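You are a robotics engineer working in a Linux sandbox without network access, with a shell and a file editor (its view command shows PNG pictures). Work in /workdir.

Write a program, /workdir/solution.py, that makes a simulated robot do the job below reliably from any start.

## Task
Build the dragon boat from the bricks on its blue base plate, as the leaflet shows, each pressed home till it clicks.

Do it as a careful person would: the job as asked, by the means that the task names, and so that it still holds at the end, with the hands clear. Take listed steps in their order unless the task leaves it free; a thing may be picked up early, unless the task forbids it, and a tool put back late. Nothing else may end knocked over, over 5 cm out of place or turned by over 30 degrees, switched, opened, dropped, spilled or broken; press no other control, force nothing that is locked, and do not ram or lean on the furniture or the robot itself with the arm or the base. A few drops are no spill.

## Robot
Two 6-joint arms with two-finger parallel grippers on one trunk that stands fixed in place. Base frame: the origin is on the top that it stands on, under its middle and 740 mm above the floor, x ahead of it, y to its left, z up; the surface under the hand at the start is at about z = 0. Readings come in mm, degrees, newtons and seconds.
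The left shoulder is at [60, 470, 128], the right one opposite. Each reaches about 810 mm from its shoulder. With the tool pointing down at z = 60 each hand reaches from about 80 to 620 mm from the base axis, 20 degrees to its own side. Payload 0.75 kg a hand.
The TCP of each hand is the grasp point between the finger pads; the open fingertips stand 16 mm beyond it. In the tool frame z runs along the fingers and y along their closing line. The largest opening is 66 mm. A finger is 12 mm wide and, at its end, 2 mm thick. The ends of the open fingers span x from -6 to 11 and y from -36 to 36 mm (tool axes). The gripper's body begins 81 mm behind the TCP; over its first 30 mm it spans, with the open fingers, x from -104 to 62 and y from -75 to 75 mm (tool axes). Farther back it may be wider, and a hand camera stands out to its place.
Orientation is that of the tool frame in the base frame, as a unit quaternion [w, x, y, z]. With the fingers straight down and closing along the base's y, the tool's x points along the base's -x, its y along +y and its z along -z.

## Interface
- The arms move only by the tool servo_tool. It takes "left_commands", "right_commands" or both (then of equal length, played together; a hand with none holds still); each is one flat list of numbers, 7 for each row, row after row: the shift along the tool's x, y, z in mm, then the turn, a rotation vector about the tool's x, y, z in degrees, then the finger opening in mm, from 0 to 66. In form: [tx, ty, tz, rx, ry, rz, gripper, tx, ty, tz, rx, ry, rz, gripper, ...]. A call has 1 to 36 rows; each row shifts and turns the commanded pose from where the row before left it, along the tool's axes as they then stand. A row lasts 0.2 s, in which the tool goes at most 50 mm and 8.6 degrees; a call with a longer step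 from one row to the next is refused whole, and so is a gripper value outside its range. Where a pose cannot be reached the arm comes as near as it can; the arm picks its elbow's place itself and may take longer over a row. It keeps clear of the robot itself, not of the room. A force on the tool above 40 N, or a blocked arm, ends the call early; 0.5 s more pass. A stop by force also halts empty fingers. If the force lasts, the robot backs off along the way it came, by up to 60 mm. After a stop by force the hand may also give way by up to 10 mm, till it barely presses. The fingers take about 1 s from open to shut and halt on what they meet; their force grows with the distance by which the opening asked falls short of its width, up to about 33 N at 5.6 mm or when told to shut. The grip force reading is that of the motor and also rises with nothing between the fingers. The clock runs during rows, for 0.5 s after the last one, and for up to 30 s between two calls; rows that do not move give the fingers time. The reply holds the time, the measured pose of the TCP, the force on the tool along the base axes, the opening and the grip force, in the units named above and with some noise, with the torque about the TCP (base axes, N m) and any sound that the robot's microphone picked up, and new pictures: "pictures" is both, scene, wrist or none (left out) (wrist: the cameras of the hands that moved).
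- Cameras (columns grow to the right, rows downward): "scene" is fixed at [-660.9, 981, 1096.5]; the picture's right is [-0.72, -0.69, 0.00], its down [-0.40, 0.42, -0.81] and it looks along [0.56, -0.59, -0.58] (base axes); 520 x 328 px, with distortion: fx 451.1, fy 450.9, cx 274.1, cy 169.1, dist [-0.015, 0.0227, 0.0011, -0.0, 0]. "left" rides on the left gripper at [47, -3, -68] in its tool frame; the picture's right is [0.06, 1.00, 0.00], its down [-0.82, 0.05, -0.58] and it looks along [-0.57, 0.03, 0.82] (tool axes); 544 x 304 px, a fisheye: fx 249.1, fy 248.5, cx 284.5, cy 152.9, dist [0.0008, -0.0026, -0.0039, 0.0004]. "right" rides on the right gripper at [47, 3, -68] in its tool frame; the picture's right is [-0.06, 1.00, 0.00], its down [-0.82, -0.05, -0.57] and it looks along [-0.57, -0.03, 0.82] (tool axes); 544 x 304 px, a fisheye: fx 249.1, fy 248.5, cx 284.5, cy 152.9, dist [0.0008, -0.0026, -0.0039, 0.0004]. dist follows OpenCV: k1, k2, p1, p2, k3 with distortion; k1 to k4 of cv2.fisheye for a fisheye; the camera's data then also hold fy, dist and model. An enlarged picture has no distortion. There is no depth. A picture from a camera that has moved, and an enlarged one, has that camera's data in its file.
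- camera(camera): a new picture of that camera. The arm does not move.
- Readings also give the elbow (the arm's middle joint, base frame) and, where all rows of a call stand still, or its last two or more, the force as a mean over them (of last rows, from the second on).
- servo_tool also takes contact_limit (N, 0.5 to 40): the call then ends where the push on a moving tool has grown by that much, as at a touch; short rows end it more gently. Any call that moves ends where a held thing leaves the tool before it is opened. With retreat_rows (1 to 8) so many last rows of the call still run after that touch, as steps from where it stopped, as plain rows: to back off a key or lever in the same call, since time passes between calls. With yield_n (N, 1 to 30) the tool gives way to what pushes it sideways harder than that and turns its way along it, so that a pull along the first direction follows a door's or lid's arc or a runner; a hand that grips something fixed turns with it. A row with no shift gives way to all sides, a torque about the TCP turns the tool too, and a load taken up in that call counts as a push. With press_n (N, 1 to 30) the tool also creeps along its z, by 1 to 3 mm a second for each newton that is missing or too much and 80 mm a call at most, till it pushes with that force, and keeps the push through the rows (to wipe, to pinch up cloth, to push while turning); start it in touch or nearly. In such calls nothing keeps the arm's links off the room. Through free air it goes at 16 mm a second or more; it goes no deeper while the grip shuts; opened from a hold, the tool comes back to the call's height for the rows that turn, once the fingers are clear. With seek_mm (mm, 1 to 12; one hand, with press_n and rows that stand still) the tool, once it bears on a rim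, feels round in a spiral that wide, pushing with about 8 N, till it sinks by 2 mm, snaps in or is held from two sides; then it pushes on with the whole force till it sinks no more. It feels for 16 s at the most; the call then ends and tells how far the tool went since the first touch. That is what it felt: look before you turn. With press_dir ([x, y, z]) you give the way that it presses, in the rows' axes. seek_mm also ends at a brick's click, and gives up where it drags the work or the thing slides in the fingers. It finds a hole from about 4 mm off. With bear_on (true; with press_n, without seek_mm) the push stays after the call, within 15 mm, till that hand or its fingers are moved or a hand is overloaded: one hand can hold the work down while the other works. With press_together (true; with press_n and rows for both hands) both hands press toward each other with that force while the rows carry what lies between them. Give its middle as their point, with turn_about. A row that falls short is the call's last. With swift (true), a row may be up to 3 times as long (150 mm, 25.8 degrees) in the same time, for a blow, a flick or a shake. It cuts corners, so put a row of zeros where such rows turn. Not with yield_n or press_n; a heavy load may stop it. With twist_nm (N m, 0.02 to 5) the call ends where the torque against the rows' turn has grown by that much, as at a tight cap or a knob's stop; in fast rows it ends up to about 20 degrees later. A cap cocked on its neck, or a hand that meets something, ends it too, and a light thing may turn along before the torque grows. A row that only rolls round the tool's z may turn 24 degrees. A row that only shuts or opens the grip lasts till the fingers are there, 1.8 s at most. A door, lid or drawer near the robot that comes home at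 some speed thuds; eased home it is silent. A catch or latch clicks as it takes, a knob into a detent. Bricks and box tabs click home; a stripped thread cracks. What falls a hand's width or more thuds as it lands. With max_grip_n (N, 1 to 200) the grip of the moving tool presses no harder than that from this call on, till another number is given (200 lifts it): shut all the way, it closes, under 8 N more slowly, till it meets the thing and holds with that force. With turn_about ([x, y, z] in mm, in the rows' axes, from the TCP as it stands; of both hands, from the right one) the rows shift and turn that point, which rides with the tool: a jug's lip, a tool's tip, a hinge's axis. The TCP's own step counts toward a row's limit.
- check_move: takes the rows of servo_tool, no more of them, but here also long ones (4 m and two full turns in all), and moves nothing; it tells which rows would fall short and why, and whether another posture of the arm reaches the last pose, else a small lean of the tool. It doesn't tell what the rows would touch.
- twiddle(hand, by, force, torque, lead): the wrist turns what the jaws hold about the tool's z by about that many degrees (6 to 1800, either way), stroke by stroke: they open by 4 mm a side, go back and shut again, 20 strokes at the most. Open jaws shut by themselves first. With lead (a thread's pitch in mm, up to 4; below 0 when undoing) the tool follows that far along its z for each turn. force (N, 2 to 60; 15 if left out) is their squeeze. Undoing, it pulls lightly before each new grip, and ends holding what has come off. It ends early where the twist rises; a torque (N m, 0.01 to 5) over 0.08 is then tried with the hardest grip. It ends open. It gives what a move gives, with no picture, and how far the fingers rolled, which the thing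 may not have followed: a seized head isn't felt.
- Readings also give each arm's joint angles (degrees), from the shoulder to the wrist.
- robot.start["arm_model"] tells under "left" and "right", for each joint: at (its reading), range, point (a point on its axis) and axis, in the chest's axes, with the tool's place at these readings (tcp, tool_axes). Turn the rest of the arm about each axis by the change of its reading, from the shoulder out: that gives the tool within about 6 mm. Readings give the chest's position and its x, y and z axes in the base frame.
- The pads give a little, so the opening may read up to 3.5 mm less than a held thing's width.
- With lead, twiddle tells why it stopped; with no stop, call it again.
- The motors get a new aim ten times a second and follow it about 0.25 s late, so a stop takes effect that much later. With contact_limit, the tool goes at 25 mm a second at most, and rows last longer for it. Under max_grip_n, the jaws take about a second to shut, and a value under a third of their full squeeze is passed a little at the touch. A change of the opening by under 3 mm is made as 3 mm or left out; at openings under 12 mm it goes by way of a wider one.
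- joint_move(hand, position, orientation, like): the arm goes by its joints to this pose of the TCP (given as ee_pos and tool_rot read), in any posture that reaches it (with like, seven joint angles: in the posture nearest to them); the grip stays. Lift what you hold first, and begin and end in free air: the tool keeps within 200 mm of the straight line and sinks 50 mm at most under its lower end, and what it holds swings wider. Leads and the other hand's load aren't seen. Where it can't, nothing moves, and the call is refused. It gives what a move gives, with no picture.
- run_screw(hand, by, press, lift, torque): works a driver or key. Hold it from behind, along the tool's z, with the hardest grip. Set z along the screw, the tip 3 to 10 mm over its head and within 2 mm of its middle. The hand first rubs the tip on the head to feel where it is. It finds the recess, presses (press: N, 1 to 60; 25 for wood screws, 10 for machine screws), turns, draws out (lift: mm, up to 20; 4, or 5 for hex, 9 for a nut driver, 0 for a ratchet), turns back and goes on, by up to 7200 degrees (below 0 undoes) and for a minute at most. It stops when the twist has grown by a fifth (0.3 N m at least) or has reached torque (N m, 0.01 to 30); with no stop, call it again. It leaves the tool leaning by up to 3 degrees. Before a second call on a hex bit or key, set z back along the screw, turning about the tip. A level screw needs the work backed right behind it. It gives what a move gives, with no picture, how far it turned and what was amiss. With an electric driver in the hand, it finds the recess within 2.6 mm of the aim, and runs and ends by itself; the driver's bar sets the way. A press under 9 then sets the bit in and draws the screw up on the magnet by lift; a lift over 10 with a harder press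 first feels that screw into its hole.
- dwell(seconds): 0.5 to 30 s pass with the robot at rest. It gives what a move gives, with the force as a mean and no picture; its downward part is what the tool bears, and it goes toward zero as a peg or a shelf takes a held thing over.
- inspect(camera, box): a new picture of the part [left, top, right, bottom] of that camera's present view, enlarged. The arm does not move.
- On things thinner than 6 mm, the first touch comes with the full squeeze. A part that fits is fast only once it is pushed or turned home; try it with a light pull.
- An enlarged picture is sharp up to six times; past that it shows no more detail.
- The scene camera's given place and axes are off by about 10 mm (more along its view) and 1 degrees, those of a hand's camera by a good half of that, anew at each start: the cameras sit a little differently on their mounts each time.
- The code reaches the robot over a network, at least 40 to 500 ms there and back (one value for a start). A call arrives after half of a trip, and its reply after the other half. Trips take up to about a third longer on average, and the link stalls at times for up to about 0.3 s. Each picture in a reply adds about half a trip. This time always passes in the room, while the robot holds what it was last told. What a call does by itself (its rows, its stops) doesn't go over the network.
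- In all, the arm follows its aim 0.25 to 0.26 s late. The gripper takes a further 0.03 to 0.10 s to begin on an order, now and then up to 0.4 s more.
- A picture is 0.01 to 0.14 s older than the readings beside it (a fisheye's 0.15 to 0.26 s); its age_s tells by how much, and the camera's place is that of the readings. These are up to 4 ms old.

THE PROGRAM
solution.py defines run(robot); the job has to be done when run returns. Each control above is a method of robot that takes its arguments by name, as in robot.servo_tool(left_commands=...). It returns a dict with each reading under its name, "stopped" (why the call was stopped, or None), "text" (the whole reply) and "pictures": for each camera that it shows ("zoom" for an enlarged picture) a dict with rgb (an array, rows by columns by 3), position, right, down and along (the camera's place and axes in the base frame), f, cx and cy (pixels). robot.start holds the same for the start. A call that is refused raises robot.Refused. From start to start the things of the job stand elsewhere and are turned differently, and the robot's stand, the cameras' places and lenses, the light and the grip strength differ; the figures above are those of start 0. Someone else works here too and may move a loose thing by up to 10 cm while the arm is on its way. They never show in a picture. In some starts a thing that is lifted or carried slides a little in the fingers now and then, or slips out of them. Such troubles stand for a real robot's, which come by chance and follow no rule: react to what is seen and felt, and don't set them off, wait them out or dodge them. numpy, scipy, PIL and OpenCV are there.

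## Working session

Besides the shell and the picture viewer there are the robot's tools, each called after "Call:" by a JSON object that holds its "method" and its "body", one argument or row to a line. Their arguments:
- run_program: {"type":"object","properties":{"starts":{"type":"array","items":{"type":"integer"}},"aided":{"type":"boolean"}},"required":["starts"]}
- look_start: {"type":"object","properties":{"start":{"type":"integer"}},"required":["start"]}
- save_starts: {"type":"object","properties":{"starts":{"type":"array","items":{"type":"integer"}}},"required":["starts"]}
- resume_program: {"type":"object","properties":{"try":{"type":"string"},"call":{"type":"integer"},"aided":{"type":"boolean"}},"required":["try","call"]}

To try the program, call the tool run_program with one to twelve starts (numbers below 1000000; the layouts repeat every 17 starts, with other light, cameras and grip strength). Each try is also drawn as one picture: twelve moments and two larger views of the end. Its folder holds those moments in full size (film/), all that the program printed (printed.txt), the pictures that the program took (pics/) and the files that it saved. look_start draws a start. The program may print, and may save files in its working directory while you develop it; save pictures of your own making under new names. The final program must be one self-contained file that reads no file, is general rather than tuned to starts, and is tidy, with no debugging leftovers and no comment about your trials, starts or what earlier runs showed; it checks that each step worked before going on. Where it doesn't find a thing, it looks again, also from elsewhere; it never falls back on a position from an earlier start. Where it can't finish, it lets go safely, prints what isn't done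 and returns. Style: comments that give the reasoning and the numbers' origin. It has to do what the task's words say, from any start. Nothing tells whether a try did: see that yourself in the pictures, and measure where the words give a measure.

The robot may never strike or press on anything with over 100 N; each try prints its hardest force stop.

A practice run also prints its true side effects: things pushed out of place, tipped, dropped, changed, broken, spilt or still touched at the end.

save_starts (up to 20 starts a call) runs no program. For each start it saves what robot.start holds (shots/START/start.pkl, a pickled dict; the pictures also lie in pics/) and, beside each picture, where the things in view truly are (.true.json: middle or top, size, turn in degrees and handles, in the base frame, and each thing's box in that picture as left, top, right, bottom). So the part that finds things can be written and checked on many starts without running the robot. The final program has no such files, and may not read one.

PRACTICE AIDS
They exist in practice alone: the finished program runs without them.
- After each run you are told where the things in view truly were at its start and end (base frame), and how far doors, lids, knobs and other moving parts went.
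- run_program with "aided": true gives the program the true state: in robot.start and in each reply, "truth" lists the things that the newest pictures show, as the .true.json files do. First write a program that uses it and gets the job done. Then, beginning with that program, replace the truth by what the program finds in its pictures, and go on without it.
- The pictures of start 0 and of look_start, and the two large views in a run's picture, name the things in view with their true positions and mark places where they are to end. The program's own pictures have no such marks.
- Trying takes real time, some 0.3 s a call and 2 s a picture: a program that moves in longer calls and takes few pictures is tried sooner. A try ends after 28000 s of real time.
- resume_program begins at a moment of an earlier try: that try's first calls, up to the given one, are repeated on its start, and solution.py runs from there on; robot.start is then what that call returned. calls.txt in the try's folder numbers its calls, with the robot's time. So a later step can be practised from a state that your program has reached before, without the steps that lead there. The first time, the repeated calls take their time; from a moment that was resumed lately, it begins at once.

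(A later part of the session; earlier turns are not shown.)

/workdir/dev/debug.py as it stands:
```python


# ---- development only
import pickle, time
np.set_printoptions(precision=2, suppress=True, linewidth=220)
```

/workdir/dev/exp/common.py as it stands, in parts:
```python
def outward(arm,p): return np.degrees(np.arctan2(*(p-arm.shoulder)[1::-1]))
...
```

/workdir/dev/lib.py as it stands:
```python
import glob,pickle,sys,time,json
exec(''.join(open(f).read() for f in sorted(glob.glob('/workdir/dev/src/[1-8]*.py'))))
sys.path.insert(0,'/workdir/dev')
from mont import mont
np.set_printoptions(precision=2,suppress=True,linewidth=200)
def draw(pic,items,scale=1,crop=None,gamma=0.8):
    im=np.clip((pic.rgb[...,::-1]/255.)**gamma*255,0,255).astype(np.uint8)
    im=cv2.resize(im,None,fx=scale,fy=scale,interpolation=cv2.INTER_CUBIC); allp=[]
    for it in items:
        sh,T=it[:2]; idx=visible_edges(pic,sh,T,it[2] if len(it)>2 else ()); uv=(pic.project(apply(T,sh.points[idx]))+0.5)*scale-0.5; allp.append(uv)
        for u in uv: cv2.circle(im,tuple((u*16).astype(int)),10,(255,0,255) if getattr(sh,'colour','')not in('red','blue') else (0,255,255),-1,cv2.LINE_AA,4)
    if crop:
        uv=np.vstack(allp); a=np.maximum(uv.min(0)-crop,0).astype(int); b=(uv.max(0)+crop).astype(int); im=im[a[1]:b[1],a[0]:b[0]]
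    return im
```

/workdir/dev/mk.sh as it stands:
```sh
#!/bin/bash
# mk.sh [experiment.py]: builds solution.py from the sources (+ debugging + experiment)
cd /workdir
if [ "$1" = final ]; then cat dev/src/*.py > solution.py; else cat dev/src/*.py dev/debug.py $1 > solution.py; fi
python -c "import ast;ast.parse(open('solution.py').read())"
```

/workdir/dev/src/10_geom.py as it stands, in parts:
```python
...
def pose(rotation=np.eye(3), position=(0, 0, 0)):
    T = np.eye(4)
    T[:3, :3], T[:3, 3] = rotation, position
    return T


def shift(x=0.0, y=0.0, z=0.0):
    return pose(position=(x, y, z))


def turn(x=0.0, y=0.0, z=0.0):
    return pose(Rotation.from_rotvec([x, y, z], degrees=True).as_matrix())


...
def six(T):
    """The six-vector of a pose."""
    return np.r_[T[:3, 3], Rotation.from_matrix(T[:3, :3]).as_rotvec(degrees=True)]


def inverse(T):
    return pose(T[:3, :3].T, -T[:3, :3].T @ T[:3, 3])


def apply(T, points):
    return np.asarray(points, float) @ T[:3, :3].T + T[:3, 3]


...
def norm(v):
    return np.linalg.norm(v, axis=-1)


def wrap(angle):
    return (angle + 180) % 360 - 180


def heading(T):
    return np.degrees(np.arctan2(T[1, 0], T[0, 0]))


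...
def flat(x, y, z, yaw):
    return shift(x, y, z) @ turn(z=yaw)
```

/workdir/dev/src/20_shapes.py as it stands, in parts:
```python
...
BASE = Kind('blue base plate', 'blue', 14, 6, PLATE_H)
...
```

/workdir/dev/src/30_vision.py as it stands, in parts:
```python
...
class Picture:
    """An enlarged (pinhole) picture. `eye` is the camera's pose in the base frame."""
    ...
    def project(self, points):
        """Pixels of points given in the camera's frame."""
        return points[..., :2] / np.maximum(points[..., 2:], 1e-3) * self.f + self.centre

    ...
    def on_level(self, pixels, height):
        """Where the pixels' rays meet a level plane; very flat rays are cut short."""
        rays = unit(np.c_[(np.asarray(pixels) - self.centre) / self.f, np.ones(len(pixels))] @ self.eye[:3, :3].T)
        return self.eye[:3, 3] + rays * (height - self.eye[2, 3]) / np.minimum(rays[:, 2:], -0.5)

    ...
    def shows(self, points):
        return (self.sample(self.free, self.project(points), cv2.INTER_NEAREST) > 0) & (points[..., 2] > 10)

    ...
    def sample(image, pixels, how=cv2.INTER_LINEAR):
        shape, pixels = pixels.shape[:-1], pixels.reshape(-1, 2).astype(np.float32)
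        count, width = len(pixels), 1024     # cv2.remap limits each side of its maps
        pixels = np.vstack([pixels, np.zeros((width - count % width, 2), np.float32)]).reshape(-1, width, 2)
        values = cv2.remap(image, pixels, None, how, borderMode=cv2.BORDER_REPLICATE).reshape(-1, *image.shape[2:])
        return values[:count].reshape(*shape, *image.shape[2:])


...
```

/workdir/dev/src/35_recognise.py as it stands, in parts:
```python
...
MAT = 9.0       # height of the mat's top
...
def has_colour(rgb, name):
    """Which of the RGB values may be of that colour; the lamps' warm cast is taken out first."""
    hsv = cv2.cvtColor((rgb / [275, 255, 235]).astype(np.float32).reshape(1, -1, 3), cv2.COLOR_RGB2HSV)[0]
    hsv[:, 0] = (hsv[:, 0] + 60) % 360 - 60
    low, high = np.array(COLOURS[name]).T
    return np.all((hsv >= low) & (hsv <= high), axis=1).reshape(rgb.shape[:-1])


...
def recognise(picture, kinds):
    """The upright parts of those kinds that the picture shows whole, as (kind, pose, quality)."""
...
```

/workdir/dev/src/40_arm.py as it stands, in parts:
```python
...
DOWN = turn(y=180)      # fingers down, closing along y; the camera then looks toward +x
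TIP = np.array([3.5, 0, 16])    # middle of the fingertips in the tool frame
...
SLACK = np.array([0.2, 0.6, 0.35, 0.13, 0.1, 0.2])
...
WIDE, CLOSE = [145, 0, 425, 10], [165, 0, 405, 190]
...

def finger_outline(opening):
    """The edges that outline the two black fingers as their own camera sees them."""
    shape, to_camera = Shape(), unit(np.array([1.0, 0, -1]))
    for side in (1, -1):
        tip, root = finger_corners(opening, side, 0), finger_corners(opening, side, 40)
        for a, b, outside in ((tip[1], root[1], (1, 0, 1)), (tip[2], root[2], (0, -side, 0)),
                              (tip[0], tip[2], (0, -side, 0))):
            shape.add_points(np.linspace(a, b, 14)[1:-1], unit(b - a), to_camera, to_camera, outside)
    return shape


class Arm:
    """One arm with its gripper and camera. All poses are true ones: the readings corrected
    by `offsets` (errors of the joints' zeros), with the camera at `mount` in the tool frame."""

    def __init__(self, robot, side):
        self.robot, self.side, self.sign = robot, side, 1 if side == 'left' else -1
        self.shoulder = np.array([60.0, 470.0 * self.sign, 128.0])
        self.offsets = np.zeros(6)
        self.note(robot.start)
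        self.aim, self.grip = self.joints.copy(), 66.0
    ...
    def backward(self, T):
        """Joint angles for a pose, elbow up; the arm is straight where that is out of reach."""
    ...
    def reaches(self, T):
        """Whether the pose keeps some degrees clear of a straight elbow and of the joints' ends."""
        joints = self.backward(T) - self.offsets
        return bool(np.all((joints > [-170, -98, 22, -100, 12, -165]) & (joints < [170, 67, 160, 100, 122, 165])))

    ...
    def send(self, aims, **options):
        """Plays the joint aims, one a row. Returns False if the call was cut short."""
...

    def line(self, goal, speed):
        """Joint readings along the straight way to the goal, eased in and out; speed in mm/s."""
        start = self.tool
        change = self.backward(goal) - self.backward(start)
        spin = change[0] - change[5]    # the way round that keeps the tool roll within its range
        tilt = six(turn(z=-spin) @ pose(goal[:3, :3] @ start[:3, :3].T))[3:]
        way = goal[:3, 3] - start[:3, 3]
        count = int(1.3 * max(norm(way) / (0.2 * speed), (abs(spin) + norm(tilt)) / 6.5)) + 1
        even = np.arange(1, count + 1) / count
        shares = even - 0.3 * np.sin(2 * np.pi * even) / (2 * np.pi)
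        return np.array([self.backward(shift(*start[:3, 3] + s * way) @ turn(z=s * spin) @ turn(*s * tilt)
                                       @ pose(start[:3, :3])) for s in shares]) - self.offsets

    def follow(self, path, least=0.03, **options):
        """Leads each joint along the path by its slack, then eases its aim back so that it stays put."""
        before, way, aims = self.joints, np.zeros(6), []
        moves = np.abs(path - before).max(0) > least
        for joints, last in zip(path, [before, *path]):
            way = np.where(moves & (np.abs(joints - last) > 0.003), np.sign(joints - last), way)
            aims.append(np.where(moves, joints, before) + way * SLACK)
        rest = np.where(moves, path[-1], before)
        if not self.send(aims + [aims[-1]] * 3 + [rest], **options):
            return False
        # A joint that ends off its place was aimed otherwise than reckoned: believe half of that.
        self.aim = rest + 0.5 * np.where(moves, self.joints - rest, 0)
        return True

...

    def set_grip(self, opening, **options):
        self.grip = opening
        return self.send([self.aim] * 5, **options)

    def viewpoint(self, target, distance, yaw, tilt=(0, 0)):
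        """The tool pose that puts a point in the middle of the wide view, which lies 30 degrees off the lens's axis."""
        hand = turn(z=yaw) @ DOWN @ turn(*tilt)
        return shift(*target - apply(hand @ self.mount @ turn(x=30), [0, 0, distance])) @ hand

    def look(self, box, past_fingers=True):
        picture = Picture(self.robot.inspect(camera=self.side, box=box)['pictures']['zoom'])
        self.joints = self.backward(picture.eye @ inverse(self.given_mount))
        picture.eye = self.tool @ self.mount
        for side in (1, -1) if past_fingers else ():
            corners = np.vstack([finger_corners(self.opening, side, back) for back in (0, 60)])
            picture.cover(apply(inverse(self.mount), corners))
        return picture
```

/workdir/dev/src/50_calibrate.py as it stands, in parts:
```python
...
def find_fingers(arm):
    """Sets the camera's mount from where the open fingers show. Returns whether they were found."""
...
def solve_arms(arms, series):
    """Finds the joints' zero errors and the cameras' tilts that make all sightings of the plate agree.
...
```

View /workdir/tmp/a.png

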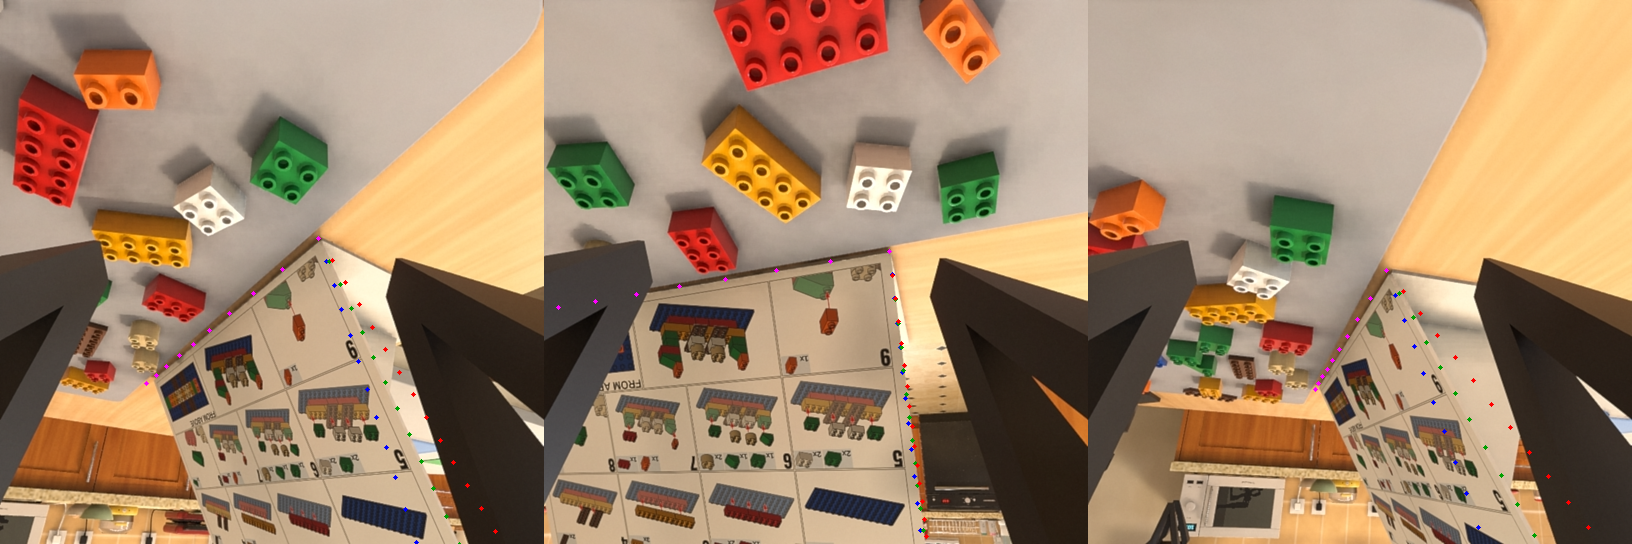

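```bash
cd /workdir
python - <<'E'
import re
p='dev/src/40_arm.py'; s=open(p).read()
a=s.index('    def line(self'); b=s.index('    def follow(self')
s=s[:a]+'''    def line(self, start, goal, speed=150):
        """Poses along the straight way, one for each row, eased in and out; speed in mm/s."""
        change = self.backward(goal) - self.backward(start)
        spin = change[0] - change[5]    # the way round that keeps the tool roll within its range
        tilt = six(turn(z=-spin) @ pose(goal[:3, :3] @ start[:3, :3].T))[3:]
        way = goal[:3, 3] - start[:3, 3]
        # The middle rows are 1.3 times the mean, and must stay under the 8.6 degrees a row may turn.
        count = int(1.3 * max(norm(way) / (0.2 * speed), (abs(spin) + norm(tilt)) / 6.5)) + 1
        even = np.arange(1, count + 1) / count
        return [shift(*start[:3, 3] + s * way) @ turn(z=s * spin) @ turn(*s * tilt) @ pose(start[:3, :3])
                for s in even - 0.3 * np.sin(2 * np.pi * even) / (2 * np.pi)]

'''+s[b:]
a=s.index('    def follow(self'); b=s.index('    def set_grip(')
s=s[:a]+'''    def stroke(self, goal, speed):
        """Leads each joint toward the goal by its slack, then eases its aim back so that it stays put."""
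        path = np.array([self.backward(T) for T in self.line(self.tool, goal, speed)]) - self.offsets
        before, way, aims = self.joints, np.zeros(6), []
        moves = np.abs(path - before).max(0) > 0.03
        for joints, last in zip(path, [before, *path]):
            way = np.where(moves & (np.abs(joints - last) > 0.003), np.sign(joints - last), way)
            aims.append(np.where(moves, joints, before) + way * SLACK)
        rest = np.where(moves, path[-1], before)
        if not self.send(aims + [aims[-1]] * 3 + [rest]):
            raise Mishap(self.reply['stopped'])
        # A joint that ends a little off its place was aimed otherwise than reckoned: believe half of that.
        self.aim = rest + 0.5 * np.clip(np.where(moves, self.joints - rest, 0), -0.6, 0.6)

    def move(self, goal, speed=150, within=None):
        """Goes straight to the pose; with `within` (mm) it goes on correcting until it is that near."""
        for _ in range(8 if within else 1):
            self.stroke(goal, speed)
            # A degree counts as a millimetre: it moves the end of a long brick nearly that much.
            if within and norm(six(inverse(self.tool) @ goal) * [1, 1, 0.6, 1, 1, 1]) < within:
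                break

'''+s[b:]
s=s.replace('''class Arm:
''','''class Mishap(Exception):
    """Something did not go as planned; the step is begun again."""


class Arm:
''')
s=s.replace('''def finger_outline(''','''def hand_points(opening):
    """Points on the hand's outside in the tool frame, from pictures that one hand took of the other."""
    points = [[x, side * (opening / 2 + y), TIP[2] - back] for side in (1, -1) for back in range(0, 64, 4)
              for x in np.linspace(-1.2 - 0.45 * back, 8.1 + 0.35 * back, 3) for y in (0.1 * back, 2.5 + 0.44 * back)]
    # The undersides of the fingers' rail, of the hand's camera and of the housing opposite it.
    for x, y, z in (((-30, 25), 78, -72), ((25, 62), 15, -73), ((-115, -40), 33, -97)):
        points += [[a, b, z] for a in np.linspace(*x, 5) for b in np.linspace(-y, y, y // 6 + 1)]
    return np.array(points)


def finger_outline(''')
a=s.index('    def viewpoint(self'); b=s.index('    def look(self')
s=s[:a]+'''    def outward(self, point):
        """The heading from the shoulder to a point."""
        return np.degrees(np.arctan2(point[1] - self.shoulder[1], point[0] - self.shoulder[0]))

    def viewpoints(self, target, distance, yaw, tilt):
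        """Tool poses that put a point in the middle of the wide view, which lies 30 degrees off the
        lens's axis: the pose asked for, then others that lean out or in for want of reach."""
        hand = turn(z=yaw) @ DOWN @ turn(*tilt)
        hand = shift(*-apply(hand @ self.mount @ turn(x=30), [0, 0, distance])) @ hand
        for angle in (0, -10, 10, -20, 20, -30, -40):
            yield flat(*target, self.outward(target)) @ turn(y=angle) @ hand

'''+s[b:]
open(p,'w').write(s)
E
cat > dev/exp/survey.py <<'E'
PLATE_VIEWS=[(0,270,(0,0)),(60,230,(0,0)),(-60,230,(0,0)),(0,230,(18,0)),(0,230,(-18,0)),(20,240,(0,-20)),(-20,230,(0,15)),(120,240,(0,-10)),(-120,240,(0,-10))]
def park(arm): arm.move(flat(280,330*arm.sign,220,0)@DOWN)
def view(arm,t,d,yaw=0,tilt=(0,0)):
    for G in arm.viewpoints(np.array(t,float),d,yaw,tilt):
        P=apply(G,hand_points(66))
        if arm.reaches(G) and norm(P[:,:2]).min()>75 and P[:,2].min()>70:
            arm.move(G); return True
    print('skip',arm.side,t,yaw,tilt)
def run(robot):
    arms=[Arm(robot,'left'),Arm(robot,'right')]; s=[]; plate=flat(200,0,9,90); log=[]
    park(arms[1])
    for arm in arms:
        for n,(yaw,d,tilt) in enumerate([PLATE_VIEWS[0]]+PLATE_VIEWS):
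            if not view(arm,plate[:3,3],d,yaw,tilt): continue
            if n==0: print('fingers %.2f'%find_fingers(arm))
            p=arm.look(WIDE); r=recognise(p,[BASE])
            if not r:
                print('none',arm.side,yaw,tilt); v,u=np.nonzero(has_colour(p.rgb,'blue')&(p.free>0)); plate[:3,3]=np.median(p.on_level(np.c_[u,v],MAT),0); continue
            T=r[0][1]
            if abs(wrap(heading(T)-heading(plate)))>90: T=T@turn(z=180)
            s.append((arm,arm.joints.copy(),inverse(p.eye)@T)); plate,worst=solve_arms(arms,[s])
        park(arm)
    print(len(s),'worst %.2f'%worst,six(plate))
    for arm in arms:
        for x,y in ((230,350),(400,350),(400,210),(400,70),(230,70),(230,210)):
            if view(arm,(x,y*arm.sign,MAT),260):
                p=arm.look(WIDE); log.append(dict(rgb=p.rgb,f=p.f,cx=p.centre[0],cy=p.centre[1],eye=p.eye,free=p.free))
        park(arm)
    pickle.dump((plate,log,[(a.offsets,a.mount) for a in arms]),open('log.pkl','wb'))
E
dev/mk.sh dev/exp/survey.py
```

```text
(no output)
```

Call:
{"method": "run_program", "body": {
  "starts": [0,1,2,3,4,5,6,7,8]
}}

```text
start 0: the program ran to its end; ended at 194 s after 74 calls; force stops 0; side effects: none; picture: runs/016_start0/film.png
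truly, at the start (base frame, mm): blue base plate middle [221.0, -2.0, 14.0], turned 90.0 degrees; red two-by-four brick middle [314.0, 196.0, 21.0], turned 88.0 degrees; red two-by-two brick middle [409.0, -178.0, 21.0], turned 28.0 degrees; red two-by-four brick middle [229.0, 164.0, 21.0], turned 67.0 degrees; yellow two-by-four brick middle [315.0, -221.0, 21.0], turned 87.0 degrees; yellow two-by-four brick middle [379.0, 150.0, 21.0], turned -154.0 degrees; yellow two-by-four brick middle [398.0, -239.0, 21.0], turned 162.0 degrees; brown two-by-six building plate middle [298.0, -334.0, 14.0], turned 147.0 degrees; brown two-by-six building plate middle [374.0, -89.0, 14.0], turned 90.0 degrees; white two-by-two brick middle [270.0, 267.0, 21.0], turned -86.0 degrees; white two-by-two brick middle [403.0, 212.0, 21.0], turned 68.0 degrees; green two-by-two brick middle [354.0, 48.0, 21.0], turned 168.0 degrees; green two-by-two brick middle [427.0, 264.0, 21.0], turned 2.0 degrees; beige round brick middle [425.0, -13.0, 21.0], turned -70.0 degrees; beige round brick middle [449.0, -91.0, 21.0], turned 129.0 degrees; green two-by-two sloped brick middle [297.0, 360.0, 21.0], turned 138.0 degrees
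truly, at the end (base frame, mm): blue base plate middle [221.0, -2.0, 14.0], turned 90.0 degrees; red two-by-four brick middle [314.0, 196.0, 21.0], turned 88.0 degrees; red two-by-two brick middle [409.0, -178.0, 21.0], turned 28.0 degrees; red two-by-four brick middle [229.0, 164.0, 21.0], turned 67.0 degrees; yellow two-by-four brick middle [315.0, -221.0, 21.0], turned 87.0 degrees; yellow two-by-four brick middle [379.0, 150.0, 21.0], turned -154.0 degrees; yellow two-by-four brick middle [398.0, -239.0, 21.0], turned 162.0 degrees; brown two-by-six building plate middle [298.0, -334.0, 14.0], turned 147.0 degrees; brown two-by-six building plate middle [374.0, -89.0, 14.0], turned 90.0 degrees; white two-by-two brick middle [270.0, 267.0, 21.0], turned -86.0 degrees; white two-by-two brick middle [403.0, 212.0, 21.0], turned 68.0 degrees; green two-by-two brick middle [354.0, 48.0, 21.0], turned 168.0 degrees; beige round brick middle [425.0, -13.0, 21.0], turned -70.0 degrees; beige round brick middle [449.0, -91.0, 21.0], turned 129.0 degrees; green two-by-two sloped brick middle [297.0, 360.0, 21.0], turned 138.0 degrees; green two-by-two brick middle [313.0, -17.0, 21.0], turned -88.0 degrees
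fingers 0.92
fingers 0.93
20 worst 0.74 [229.07  -3.23   9.34  -0.13  -0.35  89.88]

start 1: the program ran to its end; ended at 160 s after 67 calls; force stops 0; side effects: none; picture: runs/016_start1/film.png
truly, at the start (base frame, mm): blue base plate middle [157.0, 25.0, 14.0], turned 103.0 degrees; red two-by-four brick middle [288.0, 222.0, 21.0], turned 110.0 degrees; red two-by-two brick middle [394.0, -89.0, 21.0], turned -158.0 degrees; red two-by-four brick middle [190.0, 346.0, 21.0], turned -156.0 degrees; yellow two-by-four brick middle [317.0, -162.0, 21.0], turned -87.0 degrees; yellow two-by-four brick middle [371.0, 76.0, 21.0], turned -91.0 degrees; yellow two-by-four brick middle [209.0, -153.0, 21.0], turned -96.0 degrees; brown two-by-six building plate middle [150.0, -214.0, 11.0], turned -80.0 degrees; brown two-by-six building plate middle [451.0, -30.0, 14.0], turned 87.0 degrees; white two-by-two brick middle [147.0, 205.0, 17.0], turned -143.0 degrees; white two-by-two brick middle [348.0, 209.0, 21.0], turned -50.0 degrees; green two-by-two brick middle [434.0, 181.0, 21.0], turned 99.0 degrees; green two-by-two brick middle [307.0, 322.0, 21.0], turned 5.0 degrees; beige round brick middle [371.0, 151.0, 21.0], turned 91.0 degrees; beige round brick middle [442.0, 79.0, 21.0], turned -155.0 degrees; green two-by-two sloped brick middle [356.0, 320.0, 21.0], turned -83.0 degrees
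truly, at the end (base frame, mm): blue base plate middle [157.0, 25.0, 14.0], turned 103.0 degrees; red two-by-four brick middle [288.0, 222.0, 21.0], turned 110.0 degrees; red two-by-two brick middle [394.0, -89.0, 21.0], turned -158.0 degrees; red two-by-four brick middle [190.0, 346.0, 21.0], turned -156.0 degrees; yellow two-by-four brick middle [317.0, -162.0, 21.0], turned -87.0 degrees; yellow two-by-four brick middle [371.0, 76.0, 21.0], turned -91.0 degrees; yellow two-by-four brick middle [209.0, -153.0, 21.0], turned -96.0 degrees; brown two-by-six building plate middle [150.0, -214.0, 11.0], turned -80.0 degrees; brown two-by-six building plate middle [451.0, -30.0, 14.0], turned 87.0 degrees; white two-by-two brick middle [147.0, 205.0, 17.0], turned -143.0 degrees; white two-by-two brick middle [348.0, 209.0, 21.0], turned -50.0 degrees; green two-by-two brick middle [434.0, 181.0, 21.0], turned 99.0 degrees; green two-by-two brick middle [307.0, 322.0, 21.0], turned 5.0 degrees; beige round brick middle [371.0, 151.0, 21.0], turned 91.0 degrees; beige round brick middle [442.0, 79.0, 21.0], turned -155.0 degrees; green two-by-two sloped brick middle [356.0, 320.0, 21.0], turned -83.0 degrees
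fingers 0.95
none left 0 (0, 0)
skip left [157.86  24.45   8.98] 0 (-18, 0)
skip left [157.79  24.49   8.98] -20 (0, 15)
fingers 0.98
skip right [153.36  23.21   8.99] 60 (0, 0)
skip right [154.64  23.5    8.98] 0 (18, 0)
15 worst 1.39 [157.73  24.33   8.9   -6.31  -4.86 103.33]

start 2: the program ran to its end; ended at 176 s after 74 calls; force stops 0; side effects: none; picture: runs/016_start2/film.png
truly, at the start (base frame, mm): blue base plate middle [221.0, -2.0, 14.0], turned 90.0 degrees; red two-by-four brick middle [314.0, 196.0, 21.0], turned 88.0 degrees; red two-by-two brick middle [455.0, -130.0, 21.0], turned 70.0 degrees; red two-by-four brick middle [349.0, 338.0, 21.0], turned -10.0 degrees; yellow two-by-four brick middle [315.0, -221.0, 21.0], turned 87.0 degrees; yellow two-by-four brick middle [383.0, -115.0, 21.0], turned -80.0 degrees; yellow two-by-four brick middle [266.0, -308.0, 21.0], turned 2.0 degrees; brown two-by-six building plate middle [169.0, -202.0, 14.0], turned 43.0 degrees; brown two-by-six building plate middle [424.0, -45.0, 14.0], turned 180.0 degrees; white two-by-two brick middle [355.0, 267.0, 21.0], turned -89.0 degrees; white two-by-two brick middle [460.0, 12.0, 21.0], turned -165.0 degrees; green two-by-two brick middle [424.0, 75.0, 21.0], turned 103.0 degrees; green two-by-two brick middle [170.0, 218.0, 21.0], turned -164.0 degrees; beige round brick middle [371.0, 151.0, 21.0], turned 91.0 degrees; beige round brick middle [423.0, 145.0, 21.0], turned -33.0 degrees; green two-by-two sloped brick middle [165.0, 279.0, 21.0], turned 67.0 degrees
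truly, at the end (base frame, mm): blue base plate middle [221.0, -2.0, 14.0], turned 90.0 degrees; red two-by-four brick middle [314.0, 196.0, 21.0], turned 88.0 degrees; red two-by-two brick middle [455.0, -130.0, 21.0], turned 70.0 degrees; red two-by-four brick middle [349.0, 338.0, 21.0], turned -10.0 degrees; yellow two-by-four brick middle [315.0, -221.0, 21.0], turned 87.0 degrees; yellow two-by-four brick middle [383.0, -115.0, 21.0], turned -80.0 degrees; yellow two-by-four brick middle [266.0, -308.0, 21.0], turned 2.0 degrees; brown two-by-six building plate middle [169.0, -202.0, 14.0], turned 43.0 degrees; brown two-by-six building plate middle [424.0, -45.0, 14.0], turned 180.0 degrees; white two-by-two brick middle [355.0, 267.0, 21.0], turned -89.0 degrees; white two-by-two brick middle [460.0, 12.0, 21.0], turned -165.0 degrees; green two-by-two brick middle [424.0, 75.0, 21.0], turned 103.0 degrees; green two-by-two brick middle [170.0, 218.0, 21.0], turned -164.0 degrees; beige round brick middle [371.0, 151.0, 21.0], turned 91.0 degrees; beige round brick middle [423.0, 145.0, 21.0], turned -33.0 degrees; green two-by-two sloped brick middle [165.0, 279.0, 21.0], turned 67.0 degrees
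fingers 0.88
fingers 0.98
20 worst 1.21 [222.55  -0.85   9.13  -0.32  -0.33  90.77]

start 3: the program ran to its end; ended at 201 s after 74 calls; force stops 0; side effects: none; picture: runs/016_start3/film.png
truly, at the start (base frame, mm): blue base plate middle [205.0, -5.0, 14.0], turned 91.0 degrees; red two-by-four brick middle [391.0, 193.0, 21.0], turned -4.0 degrees; red two-by-two brick middle [335.0, -214.0, 21.0], turned 170.0 degrees; red two-by-four brick middle [299.0, 362.0, 21.0], turned -35.0 degrees; yellow two-by-four brick middle [425.0, -146.0, 21.0], turned 33.0 degrees; yellow two-by-four brick middle [353.0, 76.0, 21.0], turned -90.0 degrees; yellow two-by-four brick middle [207.0, -174.0, 21.0], turned -78.0 degrees; brown two-by-six building plate middle [175.0, -300.0, 14.0], turned 109.0 degrees; brown two-by-six building plate middle [359.0, -90.0, 14.0], turned 91.0 degrees; white two-by-two brick middle [182.0, 156.0, 21.0], turned 39.0 degrees; white two-by-two brick middle [419.0, 78.0, 21.0], turned 91.0 degrees; green two-by-two brick middle [299.0, 43.0, 21.0], turned 92.0 degrees; green two-by-two brick middle [391.0, 262.0, 21.0], turned 105.0 degrees; beige round brick middle [346.0, -8.0, 21.0], turned 24.0 degrees; beige round brick middle [405.0, 131.0, 21.0], turned -73.0 degrees; green two-by-two sloped brick middle [238.0, 229.0, 21.0], turned 161.0 degrees
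truly, at the end (base frame, mm): blue base plate middle [205.0, -5.0, 14.0], turned 91.0 degrees; red two-by-four brick middle [391.0, 193.0, 21.0], turned -4.0 degrees; red two-by-two brick middle [335.0, -214.0, 21.0], turned 170.0 degrees; red two-by-four brick middle [299.0, 362.0, 21.0], turned -35.0 degrees; yellow two-by-four brick middle [425.0, -146.0, 21.0], turned 33.0 degrees; yellow two-by-four brick middle [353.0, 76.0, 21.0], turned -90.0 degrees; yellow two-by-four brick middle [207.0, -174.0, 21.0], turned -78.0 degrees; brown two-by-six building plate middle [175.0, -300.0, 14.0], turned 109.0 degrees; brown two-by-six building plate middle [359.0, -90.0, 14.0], turned 91.0 degrees; white two-by-two brick middle [182.0, 156.0, 21.0], turned 39.0 degrees; white two-by-two brick middle [419.0, 78.0, 21.0], turned 91.0 degrees; green two-by-two brick middle [299.0, 43.0, 21.0], turned 92.0 degrees; green two-by-two brick middle [391.0, 262.0, 21.0], turned 105.0 degrees; beige round brick middle [346.0, -8.0, 21.0], turned 24.0 degrees; beige round brick middle [405.0, 131.0, 21.0], turned -73.0 degrees; green two-by-two sloped brick middle [238.0, 229.0, 21.0], turned 161.0 degrees
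fingers 0.90
fingers 0.97
20 worst 0.67 [203.06  -4.19   8.77   0.03  -0.09  90.96]

start 4: the program ran to its end; ended at 169 s after 67 calls; force stops 0; side effects: none; picture: runs/016_start4/film.png
truly, at the start (base frame, mm): blue base plate middle [154.0, -22.0, 13.0], turned -101.0 degrees; red two-by-four brick middle [314.0, 146.0, 21.0], turned 89.0 degrees; red two-by-two brick middle [312.0, -89.0, 21.0], turned -134.0 degrees; red two-by-four brick middle [227.0, 141.0, 21.0], turned -12.0 degrees; yellow two-by-four brick middle [315.0, -271.0, 21.0], turned 87.0 degrees; yellow two-by-four brick middle [448.0, -193.0, 21.0], turned 104.0 degrees; yellow two-by-four brick middle [303.0, -350.0, 21.0], turned -149.0 degrees; brown two-by-six building plate middle [187.0, -349.0, 14.0], turned 11.0 degrees; brown two-by-six building plate middle [374.0, -139.0, 14.0], turned 90.0 degrees; white two-by-two brick middle [345.0, 303.0, 21.0], turned 155.0 degrees; white two-by-two brick middle [392.0, -58.0, 21.0], turned 95.0 degrees; green two-by-two brick middle [354.0, 51.0, 21.0], turned -88.0 degrees; green two-by-two brick middle [222.0, 237.0, 21.0], turned -51.0 degrees; beige round brick middle [305.0, -163.0, 21.0], turned 154.0 degrees; beige round brick middle [452.0, -122.0, 21.0], turned -87.0 degrees; green two-by-two sloped brick middle [430.0, 209.0, 21.0], turned 27.0 degrees
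truly, at the end (base frame, mm): blue base plate middle [154.0, -22.0, 13.0], turned -101.0 degrees; red two-by-four brick middle [314.0, 146.0, 21.0], turned 89.0 degrees; red two-by-two brick middle [312.0, -89.0, 21.0], turned -134.0 degrees; red two-by-four brick middle [227.0, 141.0, 21.0], turned -12.0 degrees; yellow two-by-four brick middle [315.0, -271.0, 21.0], turned 87.0 degrees; yellow two-by-four brick middle [448.0, -193.0, 21.0], turned 104.0 degrees; yellow two-by-four brick middle [303.0, -350.0, 21.0], turned -149.0 degrees; brown two-by-six building plate middle [187.0, -349.0, 14.0], turned 11.0 degrees; brown two-by-six building plate middle [374.0, -139.0, 14.0], turned 90.0 degrees; white two-by-two brick middle [345.0, 303.0, 21.0], turned 155.0 degrees; white two-by-two brick middle [392.0, -58.0, 21.0], turned 95.0 degrees; green two-by-two brick middle [354.0, 51.0, 21.0], turned -88.0 degrees; green two-by-two brick middle [222.0, 237.0, 21.0], turned -51.0 degrees; beige round brick middle [305.0, -163.0, 21.0], turned 154.0 degrees; beige round brick middle [452.0, -122.0, 21.0], turned -87.0 degrees; green two-by-two sloped brick middle [430.0, 209.0, 21.0], turned 27.0 degrees
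fingers 0.84
skip left [143.13 -32.76   9.  ] -60 (0, 0)
skip left [140.82 -34.73   9.05] 0 (-18, 0)
skip left [142.93 -29.3    8.99] -20 (0, 15)
fingers 0.95
skip right [150.71 -24.94   8.46] 0 (18, 0)
16 worst 1.94 [151.37 -24.15   8.3   -4.57  -5.66  78.86]

start 5: the program ran to its end; ended at 178 s after 72 calls; force stops 0; side effects: none; picture: runs/016_start5/film.png
truly, at the start (base frame, mm): blue base plate middle [211.0, 8.0, 14.0], turned 89.0 degrees; red two-by-four brick middle [297.0, 224.0, 21.0], turned -162.0 degrees; red two-by-two brick middle [298.0, -118.0, 21.0], turned 60.0 degrees; red two-by-four brick middle [203.0, 184.0, 21.0], turned -90.0 degrees; yellow two-by-four brick middle [299.0, -214.0, 21.0], turned 85.0 degrees; yellow two-by-four brick middle [309.0, -58.0, 21.0], turned 163.0 degrees; yellow two-by-four brick middle [362.0, -263.0, 21.0], turned -88.0 degrees; brown two-by-six building plate middle [193.0, -204.0, 14.0], turned -25.0 degrees; brown two-by-six building plate middle [426.0, -89.0, 14.0], turned 52.0 degrees; white two-by-two brick middle [268.0, 324.0, 21.0], turned 62.0 degrees; white two-by-two brick middle [421.0, 136.0, 21.0], turned -177.0 degrees; green two-by-two brick middle [342.0, 34.0, 21.0], turned -87.0 degrees; green two-by-two brick middle [357.0, 285.0, 21.0], turned -15.0 degrees; beige round brick middle [445.0, 195.0, 21.0], turned -133.0 degrees; beige round brick middle [418.0, -1.0, 21.0], turned -74.0 degrees; green two-by-two sloped brick middle [447.0, 315.0, 21.0], turned -100.0 degrees
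truly, at the end (base frame, mm): blue base plate middle [211.0, 8.0, 14.0], turned 89.0 degrees; red two-by-four brick middle [297.0, 224.0, 21.0], turned -162.0 degrees; red two-by-two brick middle [298.0, -118.0, 21.0], turned 60.0 degrees; red two-by-four brick middle [203.0, 184.0, 21.0], turned -90.0 degrees; yellow two-by-four brick middle [299.0, -214.0, 21.0], turned 85.0 degrees; yellow two-by-four brick middle [309.0, -58.0, 21.0], turned 163.0 degrees; yellow two-by-four brick middle [362.0, -263.0, 21.0], turned -88.0 degrees; brown two-by-six building plate middle [193.0, -204.0, 14.0], turned -25.0 degrees; brown two-by-six building plate middle [426.0, -89.0, 14.0], turned 52.0 degrees; white two-by-two brick middle [268.0, 324.0, 21.0], turned 62.0 degrees; white two-by-two brick middle [421.0, 136.0, 21.0], turned -177.0 degrees; green two-by-two brick middle [342.0, 34.0, 21.0], turned -87.0 degrees; green two-by-two brick middle [357.0, 285.0, 21.0], turned -15.0 degrees; beige round brick middle [445.0, 195.0, 21.0], turned -133.0 degrees; beige round brick middle [418.0, -1.0, 21.0], turned -74.0 degrees; green two-by-two sloped brick middle [447.0, 315.0, 21.0], turned -100.0 degrees
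fingers 1.00
skip left [203.76   8.97   8.92] 0 (-18, 0)
fingers 0.98
19 worst 2.75 [213.29  12.41   8.94  -0.1    0.05  89.61]

start 6: the program ran to its end; ended at 179 s after 74 calls; force stops 0; side effects: none; picture: runs/016_start6/film.png
truly, at the start (base frame, mm): blue base plate middle [194.0, 34.0, 14.0], turned 87.0 degrees; red two-by-four brick middle [314.0, 196.0, 21.0], turned 88.0 degrees; red two-by-two brick middle [311.0, -151.0, 21.0], turned 92.0 degrees; red two-by-four brick middle [257.0, 195.0, 21.0], turned -88.0 degrees; yellow two-by-four brick middle [423.0, -194.0, 21.0], turned 148.0 degrees; yellow two-by-four brick middle [436.0, -18.0, 21.0], turned -61.0 degrees; yellow two-by-four brick middle [295.0, -288.0, 21.0], turned -80.0 degrees; brown two-by-six building plate middle [170.0, -153.0, 14.0], turned 51.0 degrees; brown two-by-six building plate middle [374.0, -89.0, 14.0], turned 90.0 degrees; white two-by-two brick middle [327.0, 367.0, 21.0], turned -16.0 degrees; white two-by-two brick middle [374.0, 212.0, 21.0], turned 89.0 degrees; green two-by-two brick middle [426.0, 62.0, 21.0], turned 138.0 degrees; green two-by-two brick middle [214.0, 324.0, 21.0], turned -137.0 degrees; beige round brick middle [371.0, 151.0, 21.0], turned 91.0 degrees; beige round brick middle [450.0, 171.0, 21.0], turned 92.0 degrees; green two-by-two sloped brick middle [431.0, 226.0, 21.0], turned -163.0 degrees
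truly, at the end (base frame, mm): blue base plate middle [194.0, 34.0, 14.0], turned 87.0 degrees; red two-by-four brick middle [314.0, 196.0, 21.0], turned 88.0 degrees; red two-by-two brick middle [311.0, -151.0, 21.0], turned 92.0 degrees; red two-by-four brick middle [257.0, 195.0, 21.0], turned -88.0 degrees; yellow two-by-four brick middle [423.0, -194.0, 21.0], turned 148.0 degrees; yellow two-by-four brick middle [436.0, -18.0, 21.0], turned -61.0 degrees; yellow two-by-four brick middle [295.0, -288.0, 21.0], turned -80.0 degrees; brown two-by-six building plate middle [170.0, -153.0, 14.0], turned 51.0 degrees; brown two-by-six building plate middle [374.0, -89.0, 14.0], turned 90.0 degrees; white two-by-two brick middle [327.0, 367.0, 21.0], turned -16.0 degrees; white two-by-two brick middle [374.0, 212.0, 21.0], turned 89.0 degrees; green two-by-two brick middle [426.0, 62.0, 21.0], turned 138.0 degrees; green two-by-two brick middle [214.0, 324.0, 21.0], turned -137.0 degrees; beige round brick middle [371.0, 151.0, 21.0], turned 91.0 degrees; beige round brick middle [450.0, 171.0, 21.0], turned 92.0 degrees; green two-by-two sloped brick middle [431.0, 226.0, 21.0], turned -163.0 degrees
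fingers 0.81
fingers 1.00
20 worst 0.90 [189.11  32.99   8.56   0.01  -0.04  87.08]

start 7: the program ran to its end; ended at 179 s after 74 calls; force stops 0; side effects: none; picture: runs/016_start7/film.png
truly, at the start (base frame, mm): blue base plate middle [221.0, -2.0, 14.0], turned 90.0 degrees; red two-by-four brick middle [314.0, 196.0, 21.0], turned 88.0 degrees; red two-by-two brick middle [310.0, -222.0, 21.0], turned 41.0 degrees; red two-by-four brick middle [157.0, 183.0, 20.0], turned 174.0 degrees; yellow two-by-four brick middle [386.0, -182.0, 21.0], turned 35.0 degrees; yellow two-by-four brick middle [347.0, 47.0, 21.0], turned -13.0 degrees; yellow two-by-four brick middle [317.0, -303.0, 21.0], turned 129.0 degrees; brown two-by-six building plate middle [179.0, -205.0, 14.0], turned 126.0 degrees; brown two-by-six building plate middle [374.0, -89.0, 14.0], turned 90.0 degrees; white two-by-two brick middle [248.0, 206.0, 21.0], turned 30.0 degrees; white two-by-two brick middle [441.0, 185.0, 21.0], turned 72.0 degrees; green two-by-two brick middle [459.0, 132.0, 21.0], turned 78.0 degrees; green two-by-two brick middle [197.0, 240.0, 21.0], turned 2.0 degrees; beige round brick middle [371.0, 151.0, 21.0], turned 91.0 degrees; beige round brick middle [442.0, -9.0, 21.0], turned 92.0 degrees; green two-by-two sloped brick middle [374.0, 347.0, 21.0], turned -138.0 degrees
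truly, at the end (base frame, mm): blue base plate middle [221.0, -2.0, 14.0], turned 90.0 degrees; red two-by-four brick middle [314.0, 196.0, 21.0], turned 88.0 degrees; red two-by-two brick middle [310.0, -222.0, 21.0], turned 41.0 degrees; red two-by-four brick middle [157.0, 183.0, 20.0], turned 174.0 degrees; yellow two-by-four brick middle [386.0, -182.0, 21.0], turned 35.0 degrees; yellow two-by-four brick middle [347.0, 47.0, 21.0], turned -13.0 degrees; yellow two-by-four brick middle [317.0, -303.0, 21.0], turned 129.0 degrees; brown two-by-six building plate middle [179.0, -205.0, 14.0], turned 126.0 degrees; brown two-by-six building plate middle [374.0, -89.0, 14.0], turned 90.0 degrees; white two-by-two brick middle [248.0, 206.0, 21.0], turned 30.0 degrees; white two-by-two brick middle [441.0, 185.0, 21.0], turned 72.0 degrees; green two-by-two brick middle [459.0, 132.0, 21.0], turned 78.0 degrees; green two-by-two brick middle [197.0, 240.0, 21.0], turned 2.0 degrees; beige round brick middle [371.0, 151.0, 21.0], turned 91.0 degrees; beige round brick middle [442.0, -9.0, 21.0], turned 92.0 degrees; green two-by-two sloped brick middle [374.0, 347.0, 21.0], turned -138.0 degrees
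fingers 0.93
fingers 0.98
20 worst 2.17 [221.08  -0.16  13.18  -0.18  -0.23  89.89]

start 8: the program ran to its end; ended at 193 s after 74 calls; force stops 0; side effects: none; picture: runs/016_start8/film.png
truly, at the start (base frame, mm): blue base plate middle [186.0, 27.0, 14.0], turned 117.0 degrees; red two-by-four brick middle [371.0, 151.0, 21.0], turned 92.0 degrees; red two-by-two brick middle [338.0, -150.0, 21.0], turned -79.0 degrees; red two-by-four brick middle [222.0, 185.0, 21.0], turned 7.0 degrees; yellow two-by-four brick middle [428.0, -155.0, 21.0], turned 173.0 degrees; yellow two-by-four brick middle [433.0, -54.0, 21.0], turned 144.0 degrees; yellow two-by-four brick middle [406.0, -227.0, 21.0], turned -11.0 degrees; brown two-by-six building plate middle [190.0, -140.0, 14.0], turned -15.0 degrees; brown two-by-six building plate middle [367.0, -71.0, 14.0], turned 90.0 degrees; white two-by-two brick middle [179.0, 354.0, 21.0], turned -168.0 degrees; white two-by-two brick middle [361.0, 74.0, 21.0], turned -170.0 degrees; green two-by-two brick middle [318.0, -21.0, 21.0], turned 4.0 degrees; green two-by-two brick middle [240.0, 317.0, 21.0], turned 170.0 degrees; beige round brick middle [440.0, 135.0, 21.0], turned -55.0 degrees; beige round brick middle [366.0, 21.0, 21.0], turned 91.0 degrees; green two-by-two sloped brick middle [326.0, 347.0, 21.0], turned -160.0 degrees
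truly, at the end (base frame, mm): blue base plate middle [186.0, 27.0, 14.0], turned 117.0 degrees; red two-by-four brick middle [371.0, 151.0, 21.0], turned 92.0 degrees; red two-by-two brick middle [338.0, -150.0, 21.0], turned -79.0 degrees; red two-by-four brick middle [222.0, 185.0, 21.0], turned 7.0 degrees; yellow two-by-four brick middle [428.0, -155.0, 21.0], turned 173.0 degrees; yellow two-by-four brick middle [433.0, -54.0, 21.0], turned 144.0 degrees; yellow two-by-four brick middle [406.0, -227.0, 21.0], turned -11.0 degrees; brown two-by-six building plate middle [190.0, -140.0, 14.0], turned -15.0 degrees; brown two-by-six building plate middle [367.0, -71.0, 14.0], turned 90.0 degrees; white two-by-two brick middle [179.0, 354.0, 21.0], turned -168.0 degrees; white two-by-two brick middle [361.0, 74.0, 21.0], turned -170.0 degrees; green two-by-two brick middle [318.0, -21.0, 21.0], turned 4.0 degrees; green two-by-two brick middle [240.0, 317.0, 21.0], turned 170.0 degrees; beige round brick middle [440.0, 135.0, 21.0], turned -55.0 degrees; beige round brick middle [366.0, 21.0, 21.0], turned 91.0 degrees; green two-by-two sloped brick middle [326.0, 347.0, 21.0], turned -160.0 degrees
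fingers 0.76
none left 0 (0, 0)
none left 0 (-18, 0)
fingers 0.97
18 worst 1.00 [182.33  27.06   8.61   0.34   0.11 117.16]
```

```bash
cd /workdir && sed -i 's/pickle.dump((plate,log,\[(a.offsets,a.mount) for a in arms\])/pickle.dump((plate,log,[(a.offsets,a.mount) for a in arms],[(a.side,j,T) for a,j,T in s],[a.finger_mount for a in arms],[a.given_mount for a in arms])/' dev/exp/survey.py && dev/mk.sh dev/exp/survey.py && cat > tmp/m.py <<'E'
import sys; sys.path.insert(0,'/workdir/dev')
from lib import *
def load(f):
    d=pickle.load(open(f,'rb')); pics=[]
    for e in d[1]:
        p=Picture(dict(rgb=e['rgb'],f=e['f'],cx=e['cx'],cy=e['cy'],right=e['eye'][:3,0],down=e['eye'][:3,1],along=e['eye'][:3,2],position=e['eye'][:3,3])); p.free=e['free']; pics.append(p)
    return d[0],pics
def mosaic(pics,step=2):
    X,Y=np.mgrid[600:0:-step,560:-560:-step]; P=np.dstack([X,Y,0*X+MAT]).astype(float); acc=[]
    for p in pics:
        q=apply(inverse(p.eye),P); v=p.sample(p.rgb,p.project(q)).astype(float); v[~p.shows(q)]=np.nan; acc.append(v)
    return np.nan_to_num(np.nanmedian(acc,0)).astype(np.uint8)
if __name__=='__main__':
    import warnings; warnings.simplefilter('ignore')
    ims=[mosaic(load(f'/workdir/runs/016_start{s}/log.pkl')[1])[...,::-1] for s in range(9)]
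    cv2.imwrite('/workdir/tmp/a.png',np.vstack([np.hstack(ims[k:k+3]) for k in (0,3,6)]))
E
python tmp/m.py
```

```text
(no output)
```

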